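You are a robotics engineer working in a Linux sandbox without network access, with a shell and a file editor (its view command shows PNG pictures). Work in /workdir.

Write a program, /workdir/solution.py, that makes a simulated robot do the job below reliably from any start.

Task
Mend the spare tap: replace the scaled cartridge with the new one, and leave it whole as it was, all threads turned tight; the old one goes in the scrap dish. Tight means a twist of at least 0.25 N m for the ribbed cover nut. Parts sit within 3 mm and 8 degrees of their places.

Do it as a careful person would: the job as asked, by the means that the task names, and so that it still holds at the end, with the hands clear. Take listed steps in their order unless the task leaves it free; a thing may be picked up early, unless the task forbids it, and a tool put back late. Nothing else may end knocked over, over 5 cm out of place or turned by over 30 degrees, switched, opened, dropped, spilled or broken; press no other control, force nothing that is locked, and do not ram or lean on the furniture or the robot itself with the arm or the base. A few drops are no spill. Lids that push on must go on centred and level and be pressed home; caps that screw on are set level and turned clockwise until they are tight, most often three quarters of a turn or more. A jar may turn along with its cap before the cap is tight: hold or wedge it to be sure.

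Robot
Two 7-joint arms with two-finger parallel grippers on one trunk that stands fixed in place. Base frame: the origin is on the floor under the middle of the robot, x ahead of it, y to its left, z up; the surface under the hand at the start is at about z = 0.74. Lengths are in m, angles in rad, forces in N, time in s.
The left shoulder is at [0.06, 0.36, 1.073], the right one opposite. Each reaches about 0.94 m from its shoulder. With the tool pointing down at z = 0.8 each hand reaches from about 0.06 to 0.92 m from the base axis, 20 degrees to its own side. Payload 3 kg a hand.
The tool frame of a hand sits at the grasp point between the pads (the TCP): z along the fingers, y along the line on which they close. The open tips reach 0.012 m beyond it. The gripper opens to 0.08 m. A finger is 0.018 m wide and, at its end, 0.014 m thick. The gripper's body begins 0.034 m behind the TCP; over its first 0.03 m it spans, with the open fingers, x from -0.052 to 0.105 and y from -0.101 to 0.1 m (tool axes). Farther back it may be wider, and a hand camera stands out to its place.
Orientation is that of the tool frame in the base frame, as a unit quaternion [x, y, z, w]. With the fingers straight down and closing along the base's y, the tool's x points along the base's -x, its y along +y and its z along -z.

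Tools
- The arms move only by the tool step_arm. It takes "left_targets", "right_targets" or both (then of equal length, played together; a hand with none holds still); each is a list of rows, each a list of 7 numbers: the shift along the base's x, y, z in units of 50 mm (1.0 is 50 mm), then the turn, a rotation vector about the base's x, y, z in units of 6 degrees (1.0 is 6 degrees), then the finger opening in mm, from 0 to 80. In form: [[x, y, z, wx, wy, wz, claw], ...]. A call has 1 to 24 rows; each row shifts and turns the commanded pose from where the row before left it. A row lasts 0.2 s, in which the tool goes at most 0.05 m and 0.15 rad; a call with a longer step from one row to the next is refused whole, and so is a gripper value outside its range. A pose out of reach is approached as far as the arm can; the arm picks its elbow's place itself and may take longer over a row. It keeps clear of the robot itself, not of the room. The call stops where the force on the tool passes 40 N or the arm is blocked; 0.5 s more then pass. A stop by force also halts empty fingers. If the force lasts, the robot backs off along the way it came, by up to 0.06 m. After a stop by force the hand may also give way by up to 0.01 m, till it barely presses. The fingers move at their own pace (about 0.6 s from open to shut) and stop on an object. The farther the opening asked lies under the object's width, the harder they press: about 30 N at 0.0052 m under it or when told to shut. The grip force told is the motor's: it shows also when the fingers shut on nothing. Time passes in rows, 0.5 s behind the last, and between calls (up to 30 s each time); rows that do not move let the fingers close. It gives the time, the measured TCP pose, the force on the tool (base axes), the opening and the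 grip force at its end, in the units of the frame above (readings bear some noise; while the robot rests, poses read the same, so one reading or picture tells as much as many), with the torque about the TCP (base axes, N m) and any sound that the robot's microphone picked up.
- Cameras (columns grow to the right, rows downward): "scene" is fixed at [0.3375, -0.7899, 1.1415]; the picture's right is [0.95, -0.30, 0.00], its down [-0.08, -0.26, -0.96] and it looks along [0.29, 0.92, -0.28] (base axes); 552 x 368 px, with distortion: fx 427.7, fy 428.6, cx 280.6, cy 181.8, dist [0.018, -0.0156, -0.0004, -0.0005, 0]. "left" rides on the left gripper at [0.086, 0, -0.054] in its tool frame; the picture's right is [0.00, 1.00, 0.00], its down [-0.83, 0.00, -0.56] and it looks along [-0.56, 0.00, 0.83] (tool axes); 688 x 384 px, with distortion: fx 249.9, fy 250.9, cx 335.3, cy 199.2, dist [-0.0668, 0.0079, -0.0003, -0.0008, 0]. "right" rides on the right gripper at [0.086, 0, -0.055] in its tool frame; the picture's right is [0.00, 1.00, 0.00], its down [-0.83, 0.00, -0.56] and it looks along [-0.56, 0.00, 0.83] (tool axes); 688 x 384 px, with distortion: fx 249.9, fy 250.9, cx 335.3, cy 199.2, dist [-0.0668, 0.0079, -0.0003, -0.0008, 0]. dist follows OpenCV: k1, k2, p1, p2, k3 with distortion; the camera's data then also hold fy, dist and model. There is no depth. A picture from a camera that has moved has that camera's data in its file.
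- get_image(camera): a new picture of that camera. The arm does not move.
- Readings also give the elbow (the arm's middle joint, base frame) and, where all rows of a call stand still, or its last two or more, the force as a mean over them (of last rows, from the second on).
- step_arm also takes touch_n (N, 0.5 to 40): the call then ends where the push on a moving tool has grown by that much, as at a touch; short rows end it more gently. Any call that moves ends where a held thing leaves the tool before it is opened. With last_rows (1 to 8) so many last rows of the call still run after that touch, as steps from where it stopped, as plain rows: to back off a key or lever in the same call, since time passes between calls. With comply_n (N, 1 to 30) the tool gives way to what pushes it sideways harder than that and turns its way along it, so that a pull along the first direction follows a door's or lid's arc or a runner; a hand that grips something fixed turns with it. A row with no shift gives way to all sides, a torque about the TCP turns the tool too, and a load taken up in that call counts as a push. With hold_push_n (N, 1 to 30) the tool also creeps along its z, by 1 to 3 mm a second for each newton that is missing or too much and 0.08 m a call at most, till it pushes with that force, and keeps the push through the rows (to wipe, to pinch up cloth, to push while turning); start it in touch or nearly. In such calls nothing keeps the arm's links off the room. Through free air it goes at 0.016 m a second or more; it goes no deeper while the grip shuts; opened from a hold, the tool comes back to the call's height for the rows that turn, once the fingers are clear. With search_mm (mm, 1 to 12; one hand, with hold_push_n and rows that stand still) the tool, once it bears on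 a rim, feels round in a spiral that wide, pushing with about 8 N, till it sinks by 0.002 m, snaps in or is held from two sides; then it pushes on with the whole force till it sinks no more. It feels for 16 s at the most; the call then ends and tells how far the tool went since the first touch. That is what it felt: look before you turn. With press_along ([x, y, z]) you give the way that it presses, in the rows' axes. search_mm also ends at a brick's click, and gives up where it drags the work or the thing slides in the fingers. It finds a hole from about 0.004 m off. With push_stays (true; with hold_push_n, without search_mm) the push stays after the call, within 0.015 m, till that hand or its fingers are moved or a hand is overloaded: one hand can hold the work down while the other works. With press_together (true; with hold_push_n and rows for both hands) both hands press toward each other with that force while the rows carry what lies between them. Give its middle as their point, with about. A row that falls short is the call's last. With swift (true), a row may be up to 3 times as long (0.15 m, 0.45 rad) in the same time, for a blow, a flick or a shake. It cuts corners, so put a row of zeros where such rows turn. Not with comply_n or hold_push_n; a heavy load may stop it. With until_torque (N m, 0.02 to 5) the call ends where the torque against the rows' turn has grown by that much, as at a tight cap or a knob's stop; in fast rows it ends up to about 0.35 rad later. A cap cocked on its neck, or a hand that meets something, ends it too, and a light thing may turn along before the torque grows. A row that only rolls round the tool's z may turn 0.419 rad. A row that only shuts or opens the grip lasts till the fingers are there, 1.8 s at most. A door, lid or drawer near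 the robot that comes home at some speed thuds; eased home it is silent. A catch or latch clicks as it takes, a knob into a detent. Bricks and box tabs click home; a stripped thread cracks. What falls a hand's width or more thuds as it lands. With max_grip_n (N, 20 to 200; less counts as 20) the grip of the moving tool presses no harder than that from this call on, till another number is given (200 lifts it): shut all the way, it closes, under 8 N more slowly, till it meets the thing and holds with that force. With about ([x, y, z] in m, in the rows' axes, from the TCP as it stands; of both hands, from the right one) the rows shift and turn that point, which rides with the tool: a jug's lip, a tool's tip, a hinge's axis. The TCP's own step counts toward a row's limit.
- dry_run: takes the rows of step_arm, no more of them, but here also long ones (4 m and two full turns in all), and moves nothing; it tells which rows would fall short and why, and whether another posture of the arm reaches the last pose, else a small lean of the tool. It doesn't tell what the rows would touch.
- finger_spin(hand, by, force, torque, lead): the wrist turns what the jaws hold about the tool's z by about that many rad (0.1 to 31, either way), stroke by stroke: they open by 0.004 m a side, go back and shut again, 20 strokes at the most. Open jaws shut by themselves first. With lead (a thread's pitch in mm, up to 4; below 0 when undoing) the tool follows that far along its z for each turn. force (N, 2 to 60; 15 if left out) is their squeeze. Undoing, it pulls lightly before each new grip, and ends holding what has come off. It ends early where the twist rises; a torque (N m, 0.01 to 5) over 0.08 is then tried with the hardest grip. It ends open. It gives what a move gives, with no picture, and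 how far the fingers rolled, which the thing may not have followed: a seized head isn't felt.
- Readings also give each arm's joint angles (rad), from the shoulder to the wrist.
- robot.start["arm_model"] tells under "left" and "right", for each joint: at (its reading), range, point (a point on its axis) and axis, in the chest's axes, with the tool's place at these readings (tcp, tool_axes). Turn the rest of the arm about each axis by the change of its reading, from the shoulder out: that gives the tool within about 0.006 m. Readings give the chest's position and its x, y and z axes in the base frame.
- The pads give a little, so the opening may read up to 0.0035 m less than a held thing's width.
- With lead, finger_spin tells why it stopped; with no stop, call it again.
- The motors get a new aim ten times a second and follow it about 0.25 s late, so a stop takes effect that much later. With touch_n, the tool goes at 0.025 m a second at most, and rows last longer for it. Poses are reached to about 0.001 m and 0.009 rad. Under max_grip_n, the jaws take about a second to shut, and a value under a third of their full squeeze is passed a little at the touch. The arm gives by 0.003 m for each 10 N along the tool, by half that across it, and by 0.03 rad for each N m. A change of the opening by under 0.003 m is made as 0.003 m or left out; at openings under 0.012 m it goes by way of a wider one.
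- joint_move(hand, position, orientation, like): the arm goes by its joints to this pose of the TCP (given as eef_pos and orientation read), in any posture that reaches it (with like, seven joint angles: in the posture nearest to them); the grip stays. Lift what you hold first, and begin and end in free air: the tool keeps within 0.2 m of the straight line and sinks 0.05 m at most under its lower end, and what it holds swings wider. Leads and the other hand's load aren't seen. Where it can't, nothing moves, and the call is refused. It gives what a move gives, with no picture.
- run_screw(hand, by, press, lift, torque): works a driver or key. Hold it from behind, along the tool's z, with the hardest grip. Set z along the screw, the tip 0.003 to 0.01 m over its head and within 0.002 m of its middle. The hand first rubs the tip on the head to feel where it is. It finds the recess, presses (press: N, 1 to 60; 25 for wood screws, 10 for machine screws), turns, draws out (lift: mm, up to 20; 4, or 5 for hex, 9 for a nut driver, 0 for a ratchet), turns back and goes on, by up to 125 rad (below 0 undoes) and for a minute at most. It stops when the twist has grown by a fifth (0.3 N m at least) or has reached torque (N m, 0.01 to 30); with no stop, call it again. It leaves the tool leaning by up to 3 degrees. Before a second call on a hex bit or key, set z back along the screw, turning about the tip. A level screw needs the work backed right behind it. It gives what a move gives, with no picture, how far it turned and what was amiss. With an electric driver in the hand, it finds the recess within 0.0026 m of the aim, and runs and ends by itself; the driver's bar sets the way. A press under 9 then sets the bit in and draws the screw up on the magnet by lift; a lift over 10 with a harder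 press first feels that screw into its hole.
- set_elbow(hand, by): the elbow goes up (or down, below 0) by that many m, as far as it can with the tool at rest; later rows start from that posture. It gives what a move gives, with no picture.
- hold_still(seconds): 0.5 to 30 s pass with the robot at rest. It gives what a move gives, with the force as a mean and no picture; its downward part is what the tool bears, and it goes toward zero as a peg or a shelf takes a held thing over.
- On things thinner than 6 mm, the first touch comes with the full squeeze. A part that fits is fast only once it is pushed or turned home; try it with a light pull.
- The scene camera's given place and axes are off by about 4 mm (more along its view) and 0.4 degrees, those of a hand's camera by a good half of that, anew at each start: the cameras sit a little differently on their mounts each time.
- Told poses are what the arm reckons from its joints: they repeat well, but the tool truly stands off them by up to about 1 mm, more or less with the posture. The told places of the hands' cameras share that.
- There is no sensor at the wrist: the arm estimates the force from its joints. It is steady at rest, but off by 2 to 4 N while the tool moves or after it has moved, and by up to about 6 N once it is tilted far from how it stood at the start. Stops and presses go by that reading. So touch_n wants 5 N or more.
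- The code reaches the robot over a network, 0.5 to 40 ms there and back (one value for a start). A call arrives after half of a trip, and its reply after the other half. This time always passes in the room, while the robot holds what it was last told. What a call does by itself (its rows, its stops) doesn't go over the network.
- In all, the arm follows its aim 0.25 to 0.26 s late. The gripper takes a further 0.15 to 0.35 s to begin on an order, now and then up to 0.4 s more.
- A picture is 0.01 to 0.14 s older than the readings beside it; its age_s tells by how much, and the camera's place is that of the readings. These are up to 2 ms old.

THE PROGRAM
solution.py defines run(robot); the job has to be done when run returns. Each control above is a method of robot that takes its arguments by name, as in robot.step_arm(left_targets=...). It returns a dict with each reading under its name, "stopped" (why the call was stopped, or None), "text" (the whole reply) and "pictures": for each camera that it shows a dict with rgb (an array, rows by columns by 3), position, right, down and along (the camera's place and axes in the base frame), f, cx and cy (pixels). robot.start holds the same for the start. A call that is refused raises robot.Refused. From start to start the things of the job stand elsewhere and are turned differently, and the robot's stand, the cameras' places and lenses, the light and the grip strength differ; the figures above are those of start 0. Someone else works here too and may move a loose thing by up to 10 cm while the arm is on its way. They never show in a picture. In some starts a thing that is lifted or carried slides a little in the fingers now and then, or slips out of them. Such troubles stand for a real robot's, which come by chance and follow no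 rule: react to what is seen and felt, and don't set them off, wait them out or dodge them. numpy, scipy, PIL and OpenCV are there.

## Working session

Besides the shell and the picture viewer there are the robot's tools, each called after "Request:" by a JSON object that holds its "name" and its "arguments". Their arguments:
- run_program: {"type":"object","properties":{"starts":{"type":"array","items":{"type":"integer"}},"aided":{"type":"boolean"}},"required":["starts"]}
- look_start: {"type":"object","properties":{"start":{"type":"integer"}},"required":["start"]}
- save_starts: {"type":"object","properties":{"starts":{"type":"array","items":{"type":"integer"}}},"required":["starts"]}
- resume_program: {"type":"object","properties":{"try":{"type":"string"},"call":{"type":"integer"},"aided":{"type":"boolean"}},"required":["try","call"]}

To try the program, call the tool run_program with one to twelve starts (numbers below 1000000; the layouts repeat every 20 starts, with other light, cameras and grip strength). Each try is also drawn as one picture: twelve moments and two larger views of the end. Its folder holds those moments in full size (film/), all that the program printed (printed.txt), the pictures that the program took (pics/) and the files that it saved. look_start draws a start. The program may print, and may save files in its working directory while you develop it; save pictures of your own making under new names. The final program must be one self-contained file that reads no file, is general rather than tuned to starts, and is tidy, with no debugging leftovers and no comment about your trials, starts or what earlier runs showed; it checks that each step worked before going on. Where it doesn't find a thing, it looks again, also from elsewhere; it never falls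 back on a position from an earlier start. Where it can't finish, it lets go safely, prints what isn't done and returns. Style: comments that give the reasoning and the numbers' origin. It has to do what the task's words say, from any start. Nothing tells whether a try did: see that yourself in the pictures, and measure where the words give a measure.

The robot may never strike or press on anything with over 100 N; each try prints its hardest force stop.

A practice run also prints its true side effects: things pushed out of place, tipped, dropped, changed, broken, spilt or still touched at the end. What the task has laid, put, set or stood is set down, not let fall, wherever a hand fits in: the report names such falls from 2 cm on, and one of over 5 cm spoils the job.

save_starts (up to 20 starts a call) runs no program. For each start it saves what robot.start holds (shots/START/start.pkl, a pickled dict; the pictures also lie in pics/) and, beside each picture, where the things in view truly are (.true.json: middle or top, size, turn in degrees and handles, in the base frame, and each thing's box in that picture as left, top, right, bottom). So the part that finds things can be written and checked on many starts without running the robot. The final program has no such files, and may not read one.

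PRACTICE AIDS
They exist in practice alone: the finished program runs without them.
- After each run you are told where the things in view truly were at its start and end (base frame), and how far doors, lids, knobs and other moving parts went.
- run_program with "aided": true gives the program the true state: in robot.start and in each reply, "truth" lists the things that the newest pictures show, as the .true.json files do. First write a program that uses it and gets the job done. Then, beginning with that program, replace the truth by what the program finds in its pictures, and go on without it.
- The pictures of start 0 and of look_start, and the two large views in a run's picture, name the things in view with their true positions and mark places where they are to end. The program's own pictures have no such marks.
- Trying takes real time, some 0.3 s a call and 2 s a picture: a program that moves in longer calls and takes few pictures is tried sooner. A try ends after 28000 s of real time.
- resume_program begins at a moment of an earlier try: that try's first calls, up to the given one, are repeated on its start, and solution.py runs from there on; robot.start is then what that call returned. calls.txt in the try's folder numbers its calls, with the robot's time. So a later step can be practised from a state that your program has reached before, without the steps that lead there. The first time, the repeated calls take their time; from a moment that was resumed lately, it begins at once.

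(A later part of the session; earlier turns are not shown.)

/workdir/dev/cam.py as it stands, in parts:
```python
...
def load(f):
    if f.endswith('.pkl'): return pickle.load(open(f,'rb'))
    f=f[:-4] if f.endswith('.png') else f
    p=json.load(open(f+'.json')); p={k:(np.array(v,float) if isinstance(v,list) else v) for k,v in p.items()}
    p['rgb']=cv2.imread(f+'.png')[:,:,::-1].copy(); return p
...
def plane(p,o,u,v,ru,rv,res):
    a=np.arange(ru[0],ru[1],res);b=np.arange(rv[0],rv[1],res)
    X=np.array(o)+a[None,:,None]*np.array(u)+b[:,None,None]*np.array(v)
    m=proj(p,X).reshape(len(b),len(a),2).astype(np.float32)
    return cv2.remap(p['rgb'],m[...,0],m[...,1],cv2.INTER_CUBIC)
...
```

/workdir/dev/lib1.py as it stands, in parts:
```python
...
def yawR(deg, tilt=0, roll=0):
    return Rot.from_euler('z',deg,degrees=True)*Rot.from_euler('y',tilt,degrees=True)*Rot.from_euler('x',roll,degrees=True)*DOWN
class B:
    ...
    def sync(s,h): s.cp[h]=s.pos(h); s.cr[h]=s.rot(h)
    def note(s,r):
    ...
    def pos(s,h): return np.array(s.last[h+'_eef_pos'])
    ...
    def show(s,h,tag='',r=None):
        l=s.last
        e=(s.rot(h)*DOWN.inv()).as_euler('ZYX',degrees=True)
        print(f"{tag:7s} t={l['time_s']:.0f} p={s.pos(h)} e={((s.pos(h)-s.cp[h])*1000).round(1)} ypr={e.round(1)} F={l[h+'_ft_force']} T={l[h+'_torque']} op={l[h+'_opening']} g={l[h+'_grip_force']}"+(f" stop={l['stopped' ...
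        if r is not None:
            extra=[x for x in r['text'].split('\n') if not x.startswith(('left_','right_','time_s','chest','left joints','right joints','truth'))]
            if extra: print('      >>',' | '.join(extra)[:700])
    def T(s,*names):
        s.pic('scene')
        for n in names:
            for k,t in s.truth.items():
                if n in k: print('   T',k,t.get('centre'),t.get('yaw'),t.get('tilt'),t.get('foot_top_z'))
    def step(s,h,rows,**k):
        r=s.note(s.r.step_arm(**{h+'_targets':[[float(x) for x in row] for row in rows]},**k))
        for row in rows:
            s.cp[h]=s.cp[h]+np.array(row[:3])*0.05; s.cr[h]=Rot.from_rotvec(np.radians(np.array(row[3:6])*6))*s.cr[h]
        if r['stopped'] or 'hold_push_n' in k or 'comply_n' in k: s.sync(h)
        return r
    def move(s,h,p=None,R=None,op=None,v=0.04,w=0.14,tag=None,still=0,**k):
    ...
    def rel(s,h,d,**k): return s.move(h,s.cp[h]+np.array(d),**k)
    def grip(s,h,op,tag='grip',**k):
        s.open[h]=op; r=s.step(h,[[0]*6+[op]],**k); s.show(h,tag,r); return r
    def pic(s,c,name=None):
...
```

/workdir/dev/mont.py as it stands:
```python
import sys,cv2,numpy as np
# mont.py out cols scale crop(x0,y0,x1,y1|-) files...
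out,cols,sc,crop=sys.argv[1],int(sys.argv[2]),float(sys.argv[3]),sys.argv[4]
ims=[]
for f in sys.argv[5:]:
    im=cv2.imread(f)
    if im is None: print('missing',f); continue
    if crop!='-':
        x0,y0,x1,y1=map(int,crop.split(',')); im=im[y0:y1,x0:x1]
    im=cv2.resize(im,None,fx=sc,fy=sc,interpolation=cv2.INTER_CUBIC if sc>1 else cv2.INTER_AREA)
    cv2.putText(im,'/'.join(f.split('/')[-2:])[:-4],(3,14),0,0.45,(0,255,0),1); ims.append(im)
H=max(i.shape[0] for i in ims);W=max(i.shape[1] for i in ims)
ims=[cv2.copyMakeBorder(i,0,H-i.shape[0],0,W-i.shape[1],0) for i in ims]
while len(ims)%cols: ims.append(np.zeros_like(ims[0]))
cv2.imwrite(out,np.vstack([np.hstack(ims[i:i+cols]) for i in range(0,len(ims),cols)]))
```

View /workdir/v/a.png

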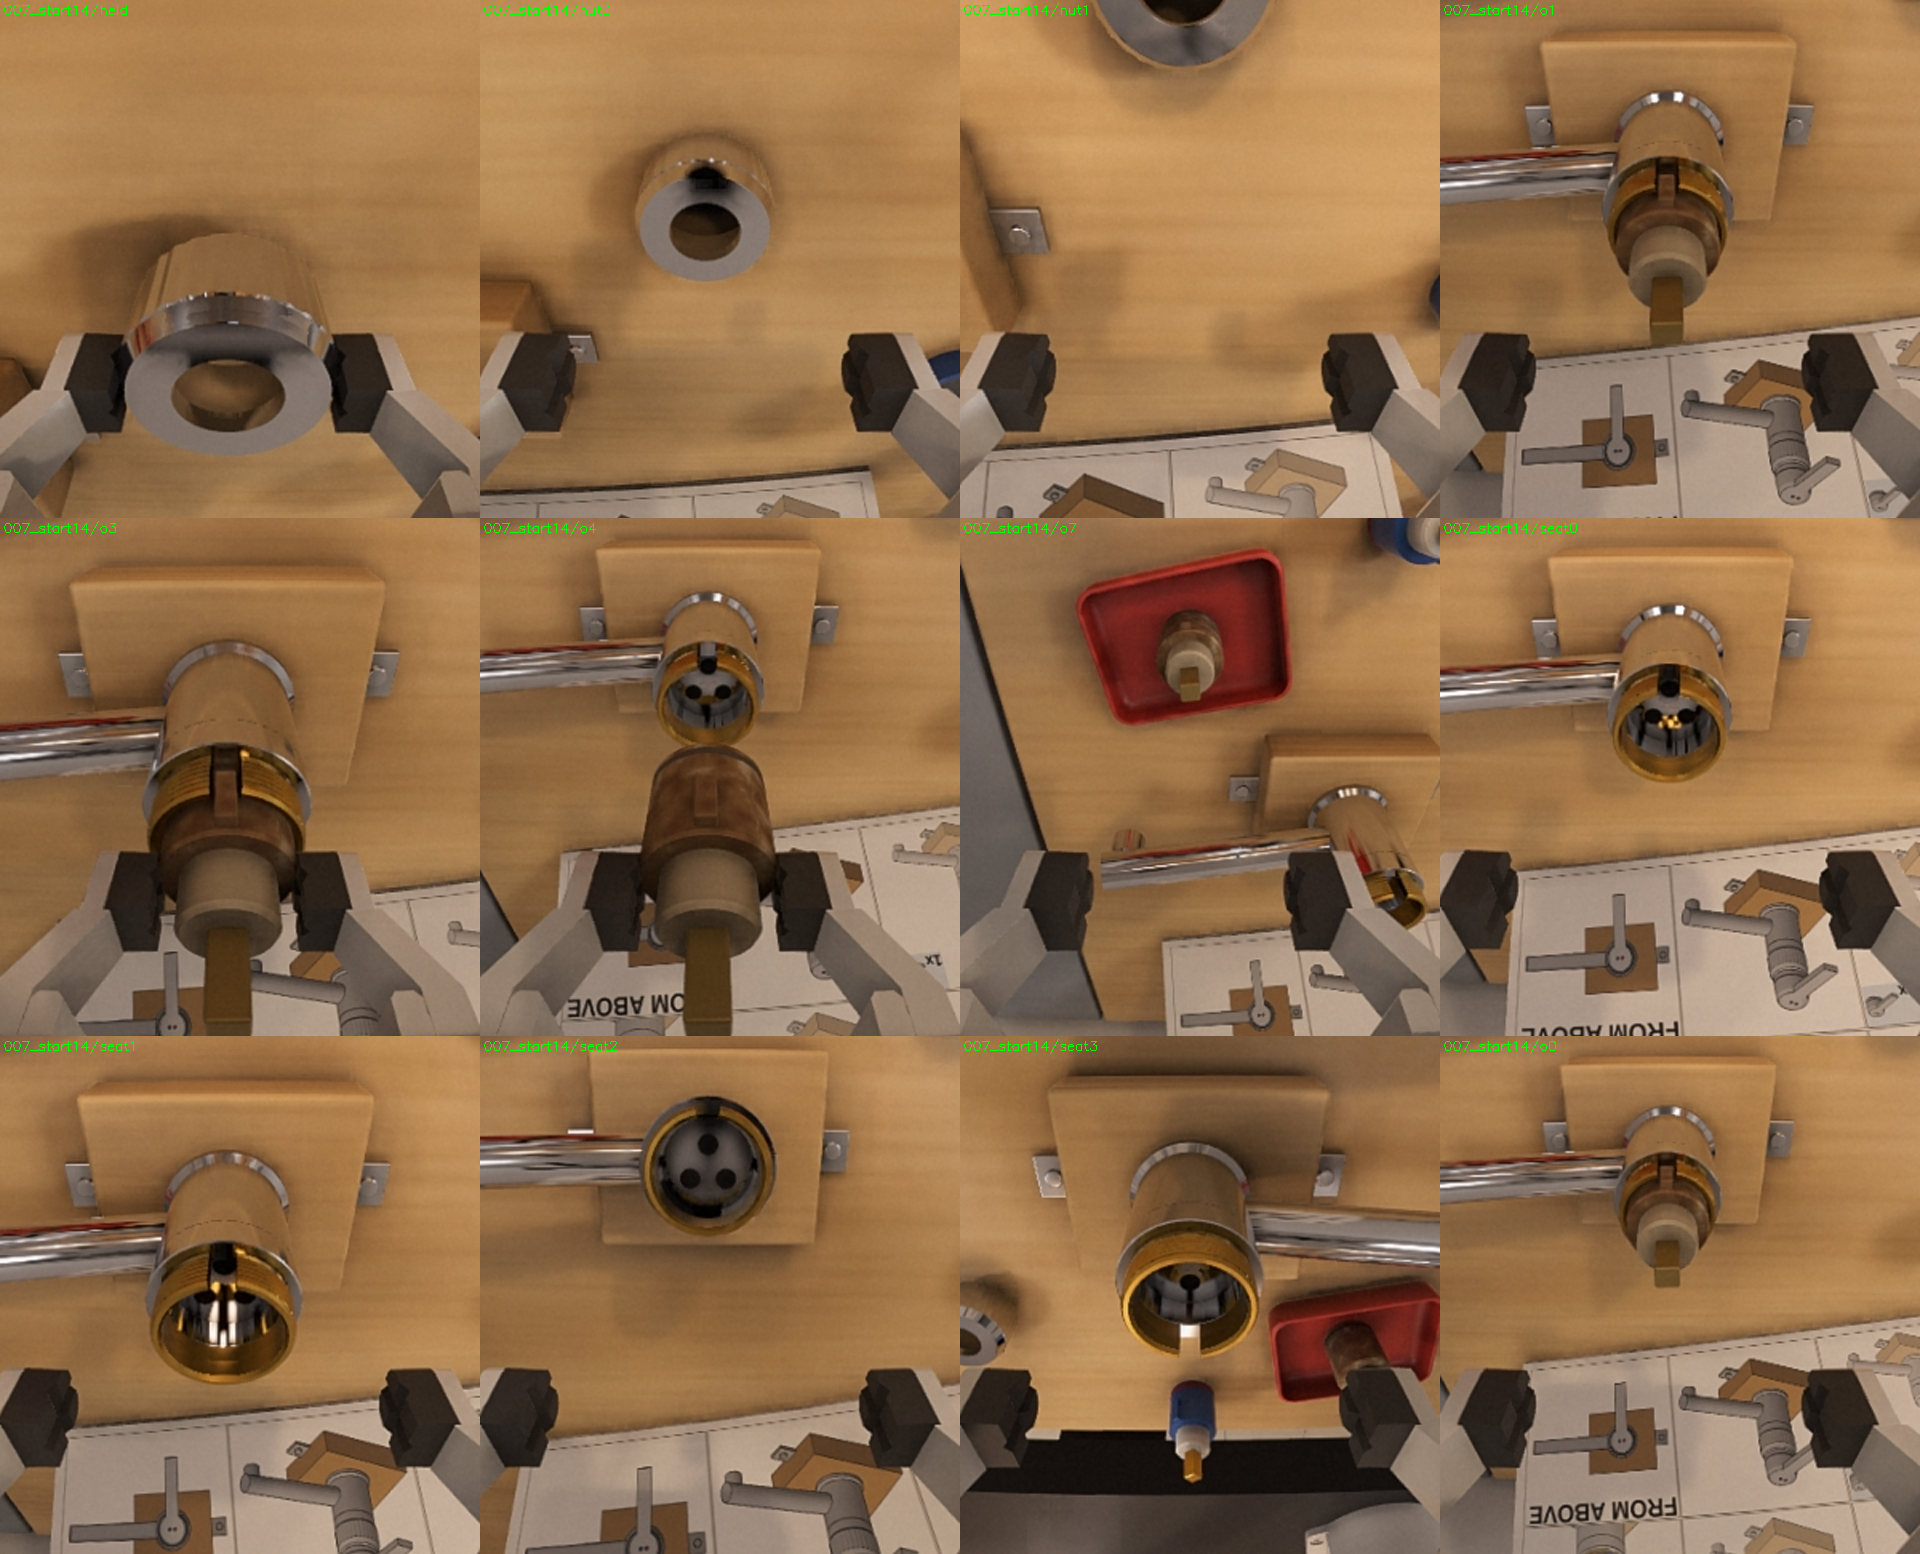

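```bash
cd /workdir; cat >> dev/cam.py <<'EOF'
def top(p,c,z,r=0.03,res=0.0001,grid=0.005,circ=()):
    im=plane(p,[c[0],c[1],z],[0,1,0],[1,0,0],(-r,r),(-r,r),res)[:,:,::-1].copy()
    for k in np.arange(-r,r,grid):
        x=int(round((k+r)/res)); L=10 if abs(k)>1e-6 else 30
        cv2.line(im,(x,0),(x,L),(0,255,0),1); cv2.line(im,(0,x),(L,x),(0,255,0),1)
    for q in circ: cv2.circle(im,(int(r/res),int(r/res)),int(q/res),(0,255,0),1)
    return im
EOF
cat > /tmp/m.py <<'EOF'
import sys; sys.path.insert(0,'/workdir/dev')
from cam import *
R='runs/007_start14/'
c=[0.518,-0.126]
r1=[top(load(R+n+'.pkl'),c,0.852) for n in ['seat1','seat2','seat3']]
r2=[top(load(R+'nut0.pkl'),[0.42,0.019],0.769), top(load('runs/002_start14/c3.pkl'),[0.334,-0.126],0.776),top(load('runs/002_start14/c2.pkl'),[0.334,-0.126],0.776)]
cv2.imwrite('v/a.png',np.vstack([np.hstack(r1),np.hstack(r2)]))
EOF
python3 /tmp/m.py; R=runs/007_start14; python3 dev/mont.py v/b.png 3 2.5 240,180,440,384 $R/o4.png $R/o5.png $R/o6.png
```

```text
(no output)
```

View /workdir/v/a.png

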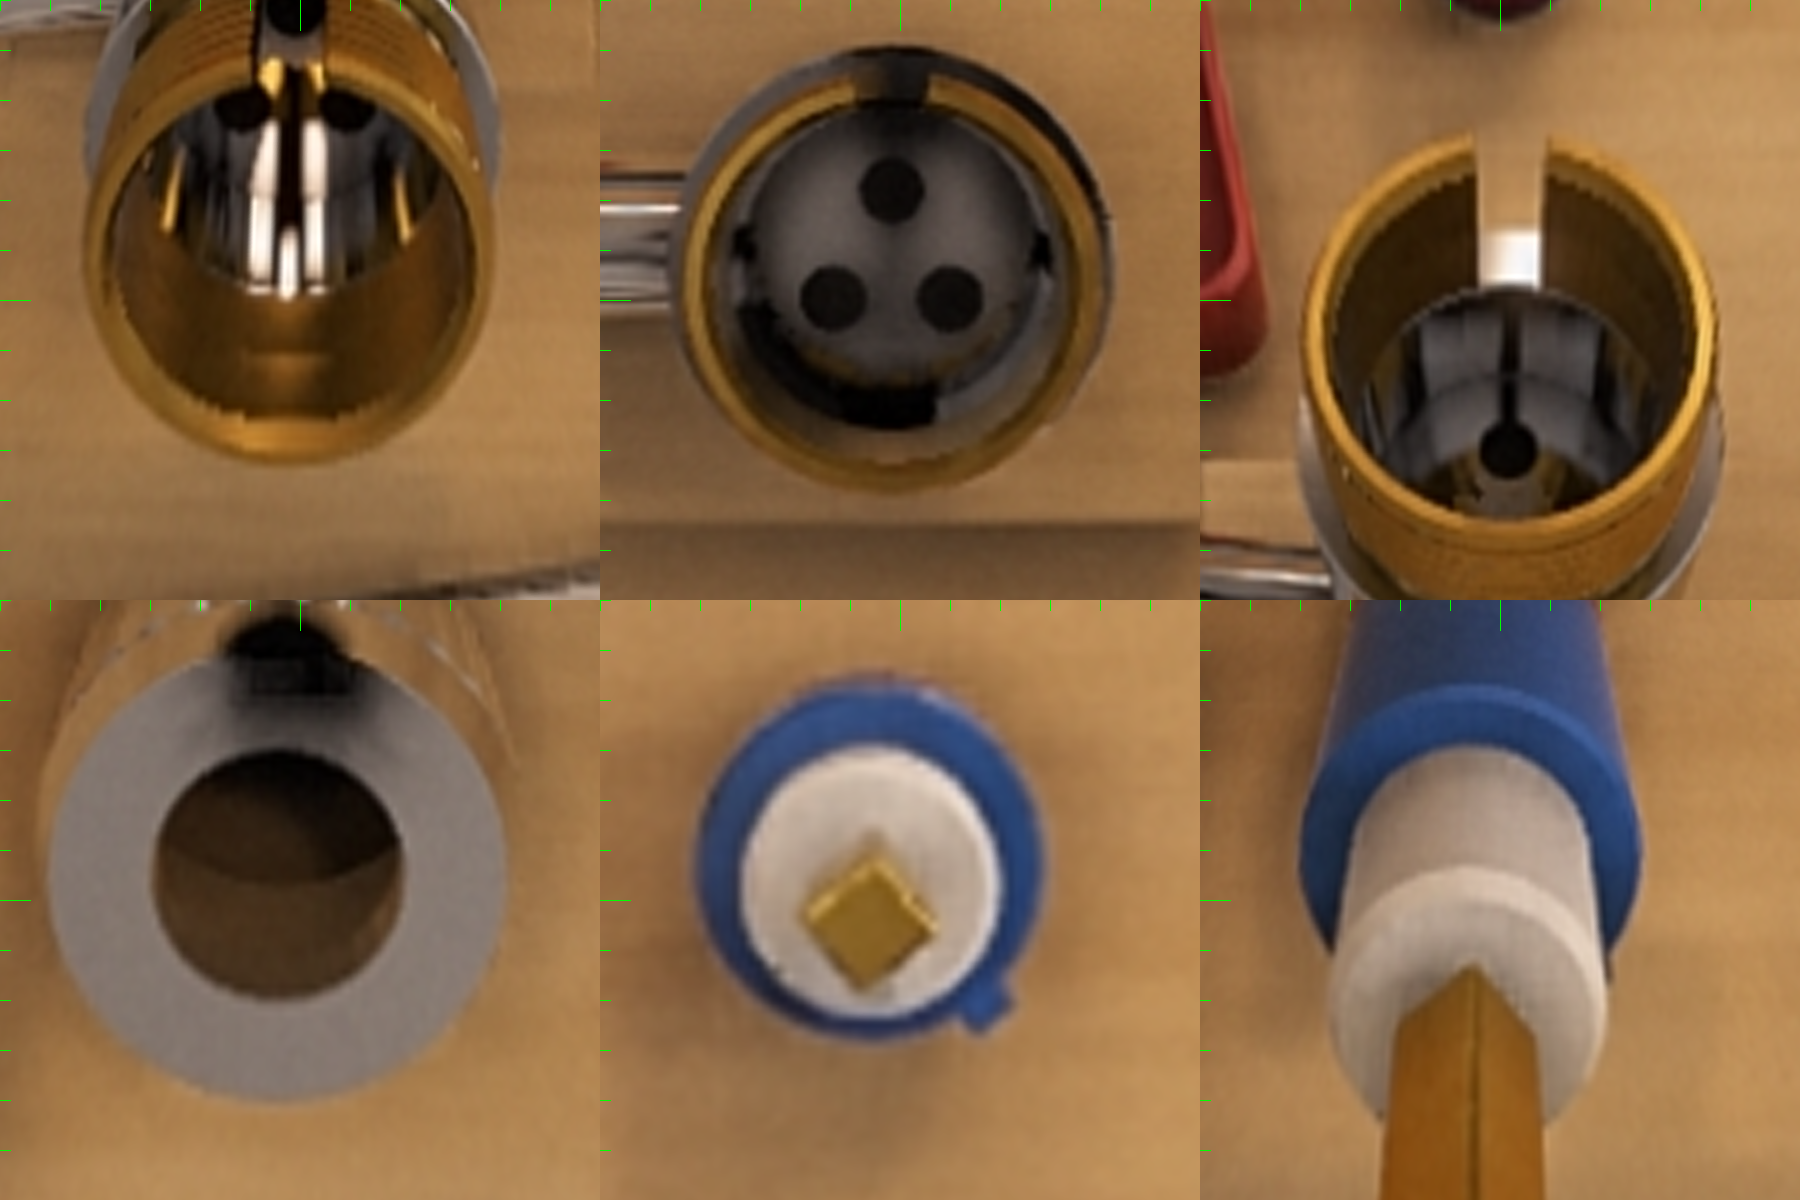

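View /workdir/v/b.png

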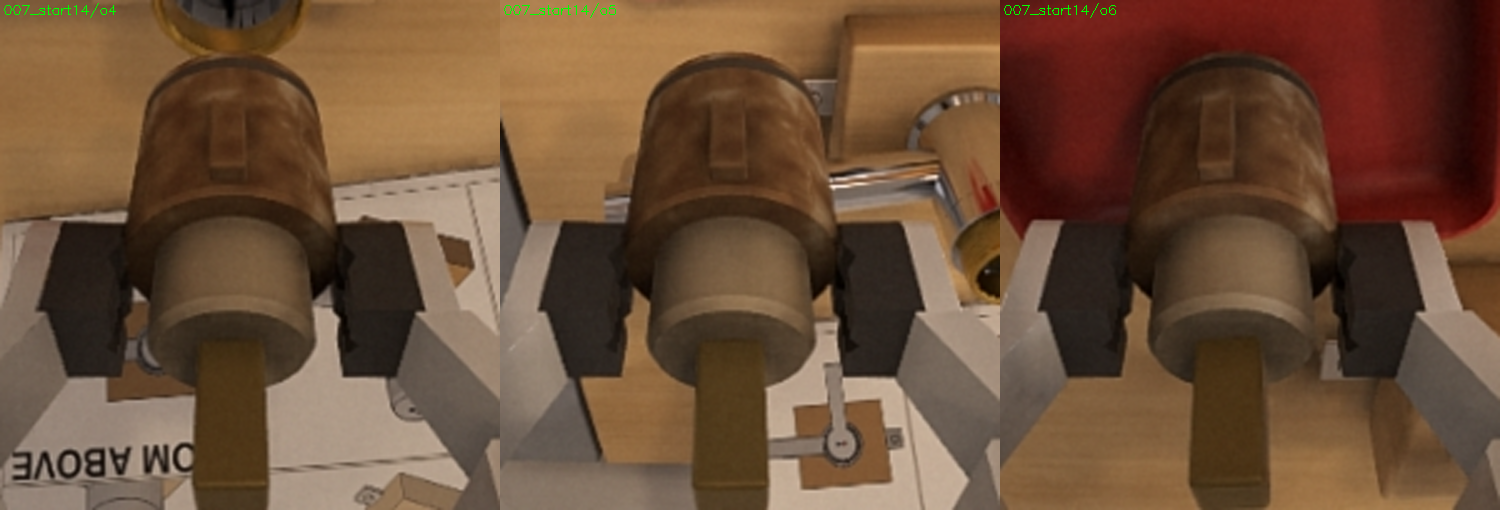

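```bash
cd /workdir; cat >> dev/lib1.py <<'EOF'
    def settle(s,h,p,R=None,tag=None,**k):
        s.move(h,p,R,**k)
        for i in range(3):
            e=np.array(p)-s.pos(h)
            if np.linalg.norm(e)<0.0005: break
            s.step(h,[list(e/0.05)+[0,0,0,s.open[h]]])
        s.cp[h]=np.array(p,float)
        if tag: s.show(h,tag)
EOF
sed -i "s/ stop={l\['stopped'\]}/ stop={l['stopped'][:18]}/; s/'right joints','truth'/'right joints','truth','stopped in row'/" dev/lib1.py
cat > dev/e6.py <<'EOF'
def run(robot):
    b=B(robot); x,y=0.5172,-0.1248; h='right'
    c=np.array([0.334,-0.126])
    b.move(h,(c[0],c[1],0.92),yawR(39),op=30,tag='m')
    b.settle(h,(c[0],c[1],0.803),tag='m'); b.pic(h,'g0')
    b.grip(h,0); b.T('new'); b.pic(h,'g1'); b.grip(h,30)
    b.settle(h,(c[0],c[1],0.803),yawR(-51),tag='m')
    b.grip(h,0); b.T('new'); b.pic(h,'g2')
    b.move(h,(c[0],c[1],0.93),tag='m'); b.pic(h,'g3')
    b.settle(h,(x,y,0.93),yawR(90),tag='over'); b.T('new'); b.pic(h,'g4')
    for i in range(14):
        b.rel(h,[0,0,-0.0035],v=0.002,tag='in',touch_n=8)
        if b.last['stopped']: break
    b.T('new'); b.pic(h,'g5')
    r=b.step(h,[[0]*6+[0]]*8,hold_push_n=20); b.show(h,'push',r); b.T('new')
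    b.grip(h,30)
    b.move(h,(x,y,0.93),tag='m'); b.move(h,(x,y,0.92),yawR(0),op=70,tag='m'); b.pic(h,'in0'); b.T('new')
    n=np.array([0.4196,0.0197])
    b.move(h,(n[0],n[1],0.93),tag='m')
    b.settle(h,(n[0],n[1],0.764),tag='m'); b.grip(h,0); b.T('nut'); b.pic(h,'k0')
    b.move(h,(n[0],n[1],0.93),tag='m')
    b.settle(h,(x,y,0.93),yawR(180),tag='over'); b.T('nut'); b.pic(h,'k1')
    b.settle(h,(x,y,0.885),v=0.005,tag='down'); b.T('nut'); b.pic(h,'k2')
    b.move(h,(x,y,0.86),v=0.002,touch_n=6,tag='touch'); b.T('nut','new'); b.pic(h,'k3')
EOF
cat dev/lib1.py dev/e6.py > solution.py
```

```text
(no output)
```

Request:
{"name": "resume_program", "arguments": {"try": "runs/007_start14", "call": 110, "aided": true}}

```text
start 14: the program ran to its end; ended at 278 s after 61 calls; force stops 8, the hardest at 49 N; side effects: tap worn is still touched; tap handle is still touched; picture: runs/008_start14/film.png
truly, at the start (base frame, m): new cartridge middle [0.334, -0.126, 0.774], turned 129.0 degrees; ribbed cover nut middle [0.518, -0.126, 0.852], turned -90.0 degrees; tap handle middle [0.479, -0.126, 0.892], turned -90.0 degrees; scrap dish top [0.398, -0.237, 0.744], turned 101.0 degrees; filter housing middle [0.553, 0.169, 0.8], turned 90.0 degrees; leaflet middle [0.798, -0.046, 0.873], turned -81.0 degrees; scrap dish middle [0.398, -0.237, 0.751], turned -79.0 degrees; filter housing middle [0.623, 0.259, 0.8], turned 90.0 degrees; filter housing middle [0.503, 0.259, 0.8], turned 90.0 degrees; swan-neck spout middle [0.35, 0.236, 0.833], turned -90.0 degrees
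truly, at the end (base frame, m): new cartridge middle [0.607, -0.152, 0.758], turned -113.0 degrees; ribbed cover nut middle [0.605, 0.002, 0.754], turned 10.0 degrees; tap handle middle [0.379, 0.3, 1.102], turned -90.0 degrees; scaled cartridge middle [0.517, -0.125, 0.859], turned -91.0 degrees; scrap dish top [0.398, -0.237, 0.744], turned 101.0 degrees; scrap dish middle [0.398, -0.237, 0.751], turned -79.0 degrees; swan-neck spout middle [0.35, 0.236, 0.833], turned -90.0 degrees; leaflet middle [0.798, -0.046, 0.873], turned -81.0 degrees; filter housing middle [0.503, 0.259, 0.8], turned 90.0 degrees; filter housing middle [0.553, 0.169, 0.8], turned 90.0 degrees; inlet elbow middle [0.386, 0.286, 0.769], turned -90.0 degrees; vent stopper middle [0.378, 0.334, 0.764], turned -90.0 degrees; fitting stand middle [0.378, 0.284, 0.752], turned -90.0 degrees; flow knob middle [0.378, 0.429, 0.75], turned 90.0 degrees; sealing ring middle [0.378, 0.566, 0.758], turned 90.0 degrees

      >> stops so far: 4, the hardest at 47 N
   T new cartridge [0.518, -0.151, 0.877] -91.0 44 [0.84, 0.914]
push    t=254 p=[ 0.5191 -0.1266  0.906 ] e=[0. 0. 0.] ypr=[90.  -0.1 -0.2] F=[-1.3, -7.6, 18.2] T=[-0.4, -0.02, -0.1] op=0.0079 g=44.3
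      >> stops so far: 4, the hardest at 47 N
   T new cartridge [0.519, -0.151, 0.876] -91.0 45 [0.839, 0.913]
grip    t=255 p=[ 0.5191 -0.1268  0.9063] e=[ 0.  -0.2  0.3] ypr=[90.  -0.1 -0.2] F=[0.3, 0.9, 0.0] T=[-0.07, 0.04, -0.09] op=0.03 g=0.2
      >> stops so far: 4, the hardest at 47 N
m       t=256 p=[ 0.5151 -0.1226  0.921 ] e=[-2.1  2.2 -9. ] ypr=[90.  -0.1 -0.2] F=[0.2, 1.4, 2.1] T=[-0.19, -0.14, -0.2] op=0.03 g=0.0
      >> stops so far: 4, the hardest at 47 N
m       t=259 p=[ 0.5157 -0.1231  0.9113] e=[-1.5  1.7 -8.7] ypr=[ 0.  -0.1  0. ] F=[0.7, 0.4, 1.8] T=[-0.14, 0.04, -0.12] op=0.07 g=0.1
      >> stops so far: 4, the hardest at 47 N
   T new cartridge [0.607, -0.152, 0.758] -113.0 90 [0.739, 0.777]
m       t=261 p=[0.418  0.0219 0.9217] e=[-1.6  2.2 -8.3] ypr=[ 0.  -0.2 -0.1] F=[1.2, 0.2, 1.8] T=[-0.09, 0.11, -0.15] op=0.07 g=0.1
      >> stops so far: 4, the hardest at 47 N
m       t=264 p=[0.42   0.0196 0.7641] e=[ 0.4 -0.1  0.1] ypr=[ 0.1 -0.1  0.1] F=[0.0, -0.6, 1.4] T=[-0.06, -0.02, -0.19] op=0.07 g=0.0
grip    t=265 p=[0.4203 0.0202 0.7637] e=[ 0.7  0.5 -0.3] ypr=[ 0.1 -0.1 -0. ] F=[0.4, -1.1, 1.9] T=[0.11, 0.09, -0.17] op=0.0 g=33.9
      >> stops so far: 4, the hardest at 47 N
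   T ribbed cover nut [0.605, 0.002, 0.754] 10.0 180 [0.74, 0.769]
m       t=267 p=[0.4199 0.0202 0.9298] e=[ 0.3  0.5 -0.2] ypr=[ 0.1 -0.1 -0. ] F=[0.9, -1.7, 0.6] T=[0.09, 0.0, -0.3] op=0.0 g=34.1
      >> stops so far: 4, the hardest at 47 N
over    t=272 p=[ 0.5169 -0.1251  0.9299] e=[-0.3 -0.3 -0.1] ypr=[-179.5   -0.2   -0. ] F=[-0.1, 1.1, 0.3] T=[-0.16, -0.08, -0.23] op=0.0 g=33.8
   T ribbed cover nut [0.605, 0.002, 0.754] 10.0 180 [0.74, 0.769]
down    t=277 p=[ 0.5242 -0.1232  0.9064] e=[ 7.   1.6 21.4] ypr=[180.    2.9  -1.1] F=[-1.1, -2.4, 8.0] T=[0.08, 0.07, -0.09] op=0.0 g=0.1 stop=stopped in row 1 (
   T ribbed cover nut [0.605, 0.002, 0.754] 10.0 180 [0.74, 0.769]
touch   t=278 p=[ 0.5242 -0.123   0.9065] e=[0. 0. 0.] ypr=[180.    2.9  -1.1] F=[-0.9, -2.3, 4.7] T=[-0.02, -0.09, -0.12] op=0.0 g=0.9 stop=stopped in row 3 (
      >> stops so far: 8, the hardest at 49 N
   T ribbed cover nut [0.605, 0.002, 0.754] 10.0 180 [0.74, 0.769]
   T new cartridge [0.607, -0.152, 0.758] -113.0 90 [0.739, 0.777]
```

```bash
cd /workdir; R=$(ls -d runs/008*); head -32 $R/printed.txt | cut -c1-170; tail -1 $R/calls.txt;  python3 dev/mont.py v/a.png 4 1.5 200,100,480,384 $R/g0.png $R/g2.png $R/g4.png $R/g5.png $R/in0.png $R/k1.png $R/k2.png $R/k3.png
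```

```text
m       t=225 p=[ 0.334  -0.1266  0.9201] e=[ 0.  -0.6  0.1] ypr=[39.3 -0.4 -0.3] F=[0.8, 0.5, 0.6] T=[0.02, 0.19, -0.22] op=0.03 g=0.0
      >> stops so far: 4, the hardest at 47 N
m       t=226 p=[ 0.334  -0.126   0.8027] e=[ 0.   0.  -0.3] ypr=[39.2  0.  -0.4] F=[0.7, -0.7, 3.8] T=[-0.02, 0.02, 0.01] op=0.03 g=0.0
grip    t=227 p=[ 0.334  -0.1258  0.803 ] e=[0.  0.2 0. ] ypr=[39.2 -0.1 -0.3] F=[0.8, 0.5, 3.8] T=[-0.14, 0.02, -0.07] op=0.0083 g=44.3
      >> stops so far: 4, the hardest at 47 N
   T new cartridge [0.334, -0.126, 0.775] 129.0 0 [0.74, 0.809]
grip    t=228 p=[ 0.334  -0.1258  0.803 ] e=[0.  0.2 0. ] ypr=[39.2 -0.1 -0.3] F=[0.3, 0.1, 2.6] T=[-0.12, 0.0, -0.08] op=0.0304 g=0.1
      >> stops so far: 4, the hardest at 47 N
m       t=233 p=[ 0.3344 -0.1253  0.8035] e=[0.4 0.7 0.5] ypr=[-50.9  -0.1  -0.2] F=[-0.6, 0.7, 0.6] T=[-0.08, -0.13, -0.11] op=0.0304 g=0.0
grip    t=234 p=[ 0.3344 -0.1252  0.8034] e=[0.4 0.8 0.4] ypr=[-50.8  -0.1  -0.2] F=[-0.5, 0.7, 0.7] T=[-0.08, -0.12, -0.12] op=0.0083 g=43.8
      >> stops so far: 4, the hardest at 47 N
   T new cartridge [0.337, -0.124, 0.775] 129.0 1 [0.74, 0.809]
m       t=236 p=[ 0.3338 -0.1262  0.9303] e=[-0.2 -0.2  0.3] ypr=[-50.9  -0.1  -0.3] F=[1.9, 0.5, -0.8] T=[-0.09, 0.15, -0.19] op=0.0083 g=44.3
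      >> stops so far: 4, the hardest at 47 N
over    t=242 p=[ 0.5176 -0.1249  0.9298] e=[ 0.4 -0.1 -0.2] ypr=[90.2  0.2 -0.3] F=[1.9, 0.4, 0.8] T=[-0.15, 0.23, -0.18] op=0.0083 g=43.9
   T new cartridge [0.518, -0.148, 0.899] -91.0 41 [0.861, 0.937]
in      t=243 p=[ 0.5172 -0.1247  0.9268] e=[0.  0.1 0.3] ypr=[90.2  0.2 -0.3] F=[1.2, -1.5, 1.5] T=[0.21, 0.17, -0.23] op=0.0083 g=43.5
      >> stops so far: 4, the hardest at 47 N
in      t=244 p=[ 0.5174 -0.1247  0.9231] e=[0.2 0.1 0.1] ypr=[90.2  0.2 -0.3] F=[1.9, -0.9, 0.9] T=[0.04, 0.15, -0.07] op=0.0083 g=44.0
      >> stops so far: 4, the hardest at 47 N
in      t=245 p=[ 0.5172 -0.1248  0.9203] e=[0.  0.  0.8] ypr=[90.2  0.2 -0.3] F=[1.4, -0.9, 1.7] T=[0.03, 0.22, -0.07] op=0.0083 g=44.1
      >> stops so far: 4, the hardest at 47 N
in      t=246 p=[ 0.5176 -0.1259  0.918 ] e=[ 0.4 -1.1  2. ] ypr=[90.2  0.2 -0.4] F=[-0.1, -3.5, 4.4] T=[-0.04, -0.02, -0.08] op=0.0083 g=44.1
      >> stops so far: 4, the hardest at 47 N
in      t=246 p=[ 0.5165 -0.125   0.913 ] e=[-0.7 -0.2  0.5] ypr=[90.1 -0.2 -0. ] F=[0.0, -1.2, 1.1] T=[-0.02, -0.18, -0.03] op=0.0079 g=44.3
      >> stops so far: 4, the hardest at 47 N
in      t=247 p=[ 0.5172 -0.1249  0.91  ] e=[ 0.  -0.1  1. ] ypr=[90.1 -0.2 -0. ] F=[-0.5, 0.1, 1.5] T=[-0.19, -0.19, -0.05] op=0.0079 g=44.4
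      >> stops so far: 4, the hardest at 47 N
in      t=248 p=[ 0.5178 -0.1257  0.908 ] e=[ 0.6 -0.9  2.5] ypr=[90.1 -0.1 -0.1] F=[-0.5, -1.2, 4.8] T=[-0.2, -0.09, 0.04] op=0.0079 g=44.5
      >> stops so far: 4, the hardest at 47 N
in      t=249 p=[ 0.5182 -0.1265  0.907 ] e=[ 1.  -1.7  5. ] ypr=[90.   0.  -0.2] F=[-0.9, -4.0, 10.0] T=[-0.42, -0.09, -0.01] op=0.0079 g=43.6
      >> stops so far: 4, the hardest at 47 N
171 278.3 s get_image
```

View /workdir/v/a.png

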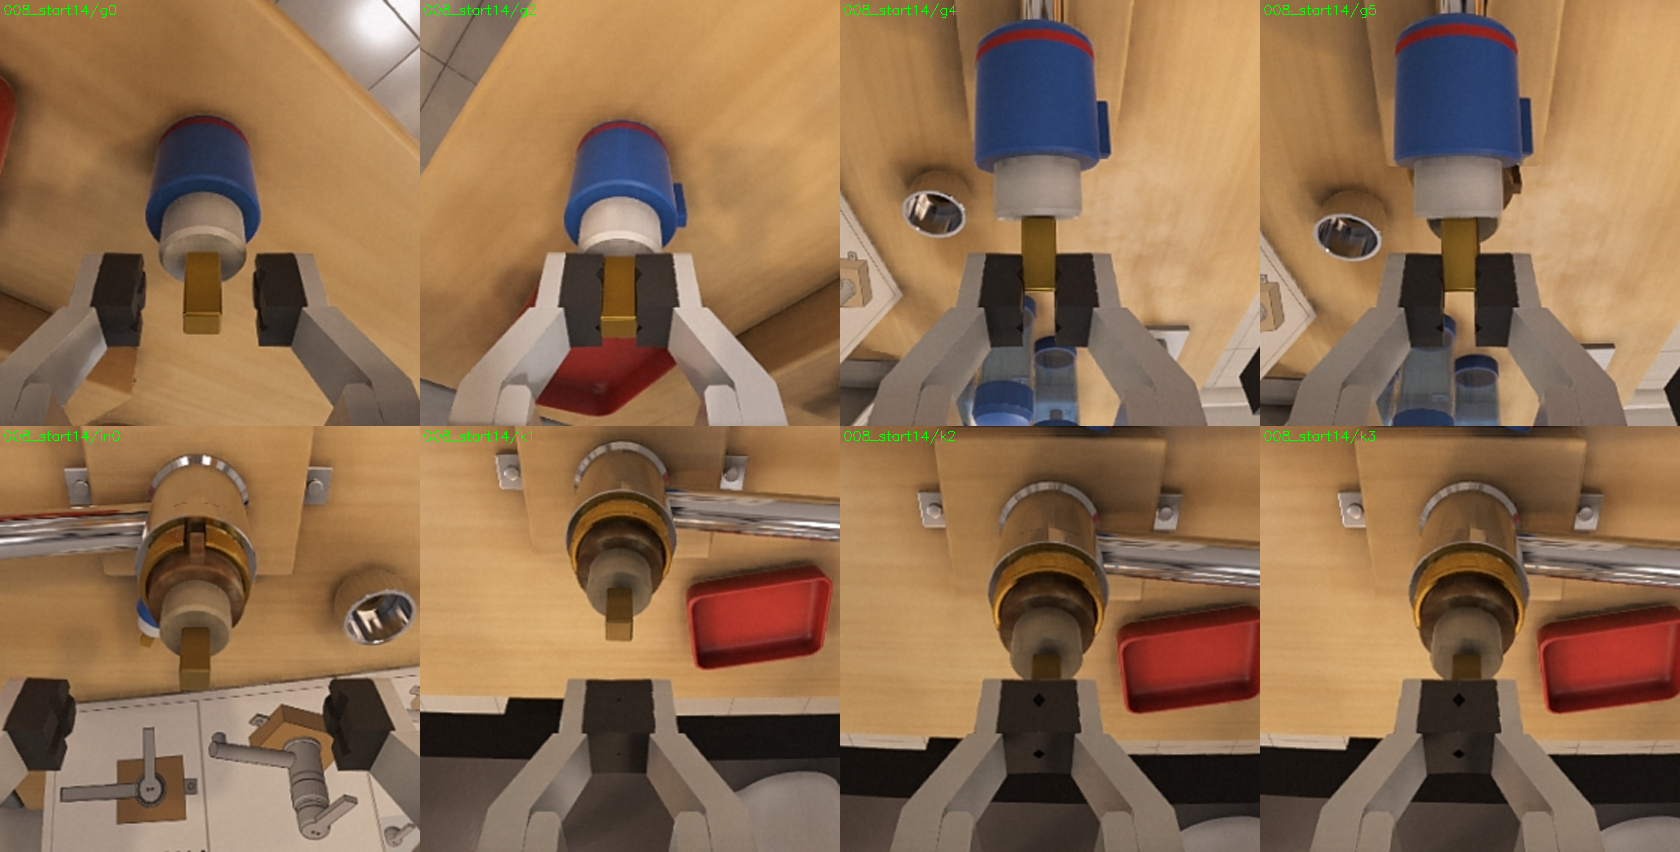

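```bash
cd /workdir; sed -i "s/'truth','stopped in row'/'truth','stopped in row','stops so far'/" dev/lib1.py
cat > dev/e7.py <<'EOF'
def run(robot):
    b=B(robot); h='right'
    x,y=b.truth['ribbed cover nut']['centre'][:2]
    b.move('left',[0.35,0.45,1.15])
    b.move(h,[x,y,1.0]); b.settle(h,[x,y,0.888],yawR(0),op=60,tag='hub'); b.grip(h,0); b.pic(h,'h0')
    b.move(h,[x,y,0.93],v=0.005,tag='pull'); b.T('handle')
    A=(0.45,0.0)
    b.move(h,[*A,0.93]); b.move(h,[*A,0.77]); b.T('handle'); b.move(h,[*A,0.74],v=0.004,touch_n=6,tag='set'); b.grip(h,60)
    b.move(h,[*A,0.85]); b.pic(h,'h1'); b.move(h,[*A,0.93]); b.pic(h,'h2'); b.T('handle')
    b.move(h,[x,y,0.93],op=66); b.settle(h,[x,y,0.862],yawR(0),tag='nut')
    b.grip(h,0); y=b.pos(h)[1]; b.grip(h,66)
    b.settle(h,[x,y,0.862],yawR(90),tag='nut'); b.grip(h,0); x=b.pos(h)[0]; b.grip(h,66)
    print('axis',x,y)
    z=0.862
    for i in range(7):
        b.settle(h,[x,y,z],yawR(90)); b.settle(h,[x,y,z],yawR(-10)); b.grip(h,0)
        b.move(h,[x,y,z+0.0005],yawR(80)); z+=0.001
        b.move(h,[x,y,z],yawR(170),tag='turn')
        if i>=4:
            b.move(h,[x,y,z+0.004],v=0.002,still=2,tag='try'); b.T('nut')
            if b.pos(h)[2]>z+0.0025: break
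            b.move(h,[x,y,z],v=0.002)
        b.grip(h,66)
    b.move(h,[x,y,0.93],v=0.01,tag='lift'); b.pic(h,'n0'); b.T('nut')
    N=(0.60,0.0)
    b.move(h,[*N,0.93],yawR(90)); b.move(h,[*N,0.93],yawR(0)); b.move(h,[*N,0.78]); b.T('nut'); b.move(h,[*N,0.74],v=0.004,touch_n=6,tag='set'); b.grip(h,66)
    b.move(h,[*N,0.93]); b.move(h,[x,y,0.93],op=45); b.settle(h,[x,y,0.876],tag='old'); b.grip(h,0); b.pic(h,'o0')
    b.move(h,[x,y,0.93],v=0.01); b.T('scaled')
    D=b.truth['scrap dish']['centre'][:2]
    b.move(h,[*D,0.93]); b.move(h,[*D,0.81]); b.T('scaled'); b.move(h,[*D,0.77],v=0.004,touch_n=6,tag='set'); b.grip(h,45); b.move(h,[*D,0.93])
    c=np.array([0.3328,-0.127])
    b.move(h,(c[0],c[1],0.92),yawR(39),op=30)
    b.settle(h,(c[0],c[1],0.803),tag='m')
    b.grip(h,0); b.T('new'); b.grip(h,30)
    b.settle(h,(c[0],c[1],0.803),yawR(-51),tag='m')
    b.grip(h,0); b.T('new'); b.pic(h,'g2')
    b.move(h,(c[0],c[1],0.94),tag='m'); b.pic(h,'g3')
    b.settle(h,(x,y,0.94),yawR(90)); b.settle(h,(x,y,0.925),tag='over'); b.T('new'); b.pic(h,'g4')
    for i in range(12):
        b.rel(h,[0,0,-0.0035],v=0.002,tag='in')
        if b.last['right_ft_force'][2]>10: break
    b.T('new'); b.pic(h,'g5')
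    r=b.step(h,[[0]*6+[0]]*8,hold_push_n=20); b.show(h,'push',r); b.T('new')
    b.grip(h,30)
    b.move(h,(x,y,0.93),tag='m'); b.settle(h,(x,y,0.93),yawR(0),op=70,tag='m'); b.pic(h,'in0'); b.T('new','nut')
    n=b.truth['ribbed cover nut']['centre'][:2]
    b.move(h,(n[0],n[1],0.93),tag='m')
    b.settle(h,(n[0],n[1],0.764),tag='m'); b.grip(h,0); b.T('nut'); b.pic(h,'k0')
    b.move(h,(n[0],n[1],0.93),tag='m')
    b.move(h,(x,y,0.93),yawR(90)); b.settle(h,(x,y,0.93),yawR(170),tag='over'); b.T('nut'); b.pic(h,'k1')
    b.settle(h,(x,y,0.885),v=0.005,tag='down'); b.T('nut'); b.pic(h,'k2')
    b.move(h,(x,y,0.86),v=0.002,touch_n=6,tag='touch'); b.T('nut','new'); b.pic(h,'k3')
    z=b.pos(h)[2]
    for i in range(2):
        b.move(h,[x,y,z-0.0015],yawR(80),tag='on'); z-=0.001
        b.move(h,[x,y,z-0.001],yawR(-10),tag='on'); b.T('nut')
        b.grip(h,66); b.settle(h,[x,y,z],yawR(80)); b.settle(h,[x,y,z],yawR(170)); b.grip(h,0)
    for i in range(3):
        r=b.note(robot.finger_spin(hand=h,by=16,force=20,torque=0.5,lead=2)); b.sync(h); b.show(h,'spin',r); b.T('nut')
        if b.truth['ribbed cover nut']['foot_top_z'][0]<0.838: break
    b.open[h]=70
    b.settle(h,(x,y,0.93),tag='m')
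    for a in (140,70,0): b.move(h,None,yawR(a))
    b.pic(h,'k4'); b.T('handle')
    t=b.truth['tap handle']; q=np.array(t['centre'][:2])+[0.0395,0]
    b.move(h,[*q,0.93],op=60); b.settle(h,[*q,0.759],tag='hub'); b.grip(h,0); b.pic(h,'h3')
    b.move(h,[*q,0.93]); b.settle(h,[x,y,0.93]); b.settle(h,[x,y,0.917],tag='over'); b.T('handle'); b.pic(h,'h4')
    for i in range(14):
        b.rel(h,[0,0,-0.003],v=0.002,tag='in')
        if b.last['right_ft_force'][2]>25: break
    b.T('handle'); b.grip(h,60); b.settle(h,[x,y,0.97]); b.T('handle'); b.move(h,[x-0.05,y-0.15,1.1])
EOF
cat dev/lib1.py dev/e7.py > solution.py
```

```text
(no output)
```

Request:
{"name": "run_program", "arguments": {"starts": [14], "aided": true}}

```text
start 14: the program crashed; ended at 203 s after 160 calls; force stops 2, the hardest at 52 N; side effects: none; picture: runs/009_start14/film.png
truly, at the start (base frame, m): new cartridge middle [0.334, -0.126, 0.774], turned 129.0 degrees; ribbed cover nut middle [0.518, -0.126, 0.852], turned -90.0 degrees; tap handle middle [0.479, -0.126, 0.892], turned -90.0 degrees; scrap dish top [0.398, -0.237, 0.744], turned 101.0 degrees; filter housing middle [0.553, 0.169, 0.8], turned 90.0 degrees; leaflet middle [0.798, -0.046, 0.873], turned -81.0 degrees; scrap dish middle [0.398, -0.237, 0.751], turned -79.0 degrees; filter housing middle [0.623, 0.259, 0.8], turned 90.0 degrees; filter housing middle [0.503, 0.259, 0.8], turned 90.0 degrees; swan-neck spout middle [0.35, 0.236, 0.833], turned -90.0 degrees
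truly, at the end (base frame, m): new cartridge middle [0.392, -0.081, 0.759], turned 129.0 degrees; ribbed cover nut middle [0.605, -0.003, 0.754], turned 160.0 degrees; tap handle middle [0.411, -0.001, 0.763], turned -90.0 degrees; scaled cartridge middle [0.397, -0.238, 0.778], turned -90.0 degrees; scrap dish top [0.398, -0.237, 0.744], turned 101.0 degrees; scrap dish middle [0.398, -0.237, 0.751], turned -79.0 degrees; leaflet middle [0.798, -0.046, 0.873], turned -81.0 degrees; filter housing middle [0.553, 0.169, 0.8], turned 90.0 degrees; swan-neck spout middle [0.35, 0.236, 0.833], turned -90.0 degrees; filter housing middle [0.503, 0.259, 0.8], turned 90.0 degrees; flow knob middle [0.378, 0.429, 0.75], turned 90.0 degrees; filter housing middle [0.623, 0.259, 0.8], turned 90.0 degrees; inlet elbow middle [0.386, 0.286, 0.769], turned -90.0 degrees; sealing ring middle [0.378, 0.566, 0.758], turned 90.0 degrees; fitting stand middle [0.378, 0.284, 0.752], turned -90.0 degrees; sealing ring middle [0.378, 0.654, 0.758], turned 90.0 degrees
1.4, -0.8, 0.8] T=[0.02, 0.18, -0.05] op=0.0 g=31.5
in      t=188 p=[ 0.5179 -0.1248  0.901 ] e=[0.6 0.2 0.5] ypr=[90.  -0.2 -0.1] F=[1.1, -0.1, 2.1] T=[0.05, -0.07, 0.01] op=0.0 g=31.9
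in      t=189 p=[ 0.5176 -0.1249  0.8972] e=[0.3 0.1 0.2] ypr=[90.  -0.1 -0.1] F=[0.9, -1.1, 3.0] T=[0.11, 0.12, 0.0] op=0.0 g=31.5
in      t=190 p=[ 0.5177 -0.125   0.8937] e=[0.4 0.  0.2] ypr=[90.  -0.1 -0.1] F=[0.9, -0.8, 3.1] T=[0.02, 0.13, 0.04] op=0.0 g=31.1
in      t=191 p=[ 0.5179 -0.1248  0.8913] e=[0.6 0.2 1.3] ypr=[90.  -0.2 -0.1] F=[1.0, -0.9, 3.4] T=[0.16, 0.11, 0.08] op=0.0 g=31.5
in      t=192 p=[ 0.5178 -0.1246  0.8875] e=[0.5 0.4 1. ] ypr=[90.  -0.2 -0.1] F=[0.8, -2.1, 3.4] T=[0.12, 0.02, -0.14] op=0.0 g=31.7
in      t=193 p=[ 0.5179 -0.1249  0.8843] e=[0.6 0.1 1.3] ypr=[90.  -0.1 -0.1] F=[1.0, -0.7, 2.6] T=[0.0, 0.05, -0.03] op=0.0 g=31.4
   T new cartridge [0.392, -0.081, 0.759] 129.0 90 [0.74, 0.778]
push    t=195 p=[ 0.5181 -0.1248  0.8521] e=[0. 0. 0.] ypr=[90.  -0.2 -0.1] F=[1.1, -1.1, 2.1] T=[0.07, -0.02, -0.11] op=0.0 g=31.8
   T new cartridge [0.392, -0.081, 0.759] 129.0 90 [0.74, 0.778]
grip    t=201 p=[ 0.5172 -0.1248  0.8521] e=[-0.9  0.   0. ] ypr=[90.2 -0.2 -0. ] F=[-1.5, -2.2, 2.4] T=[0.17, 0.19, -0.09] op=0.0033 g=0.1
m       t=202 p=[ 0.5169 -0.125   0.853 ] e=[0. 0. 0.] ypr=[90.  -0.1 -0.1] F=[4.1, -0.5, -0.4] T=[-0.1, 0.0, -0.23] op=0.0026 g=0.1 stop=stopped in row 2 (
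Traceback (most recent call last):
  File "solution.py", line 118, in run
    b.move(h,(x,y,0.93),tag='m'); b.settle(h,(x,y,0.93),yawR(0),op=70,tag='m'); b.pic(h,'in0'); b.T('new','nut')
                                  ~~~~~~~~^^^^^^^^^^^^^^^^^^^^^^^^^^^^^^^^^^^^
  File "solution.py", line 71, in settle
    s.step(h,[list(e/0.05)+[0,0,0,s.open[h]]])
    ~~~~~~^^^^^^^^^^^^^^^^^^^^^^^^^^^^^^^^^^^^
  File "solution.py", line 38, in step
    r=s.note(s.r.step_arm(**{h+'_targets':[[float(x) for x in row] for row in rows]},**k))
             ~~~~~~~~~~~~^^^^^^^^^^^^^^^^^^^^^^^^^^^^^^^^^^^^^^^^^^^^^^^^^^^^^^^^^^^^^^^^
Refused: row 1 steps farther than a row can; nothing moved
```

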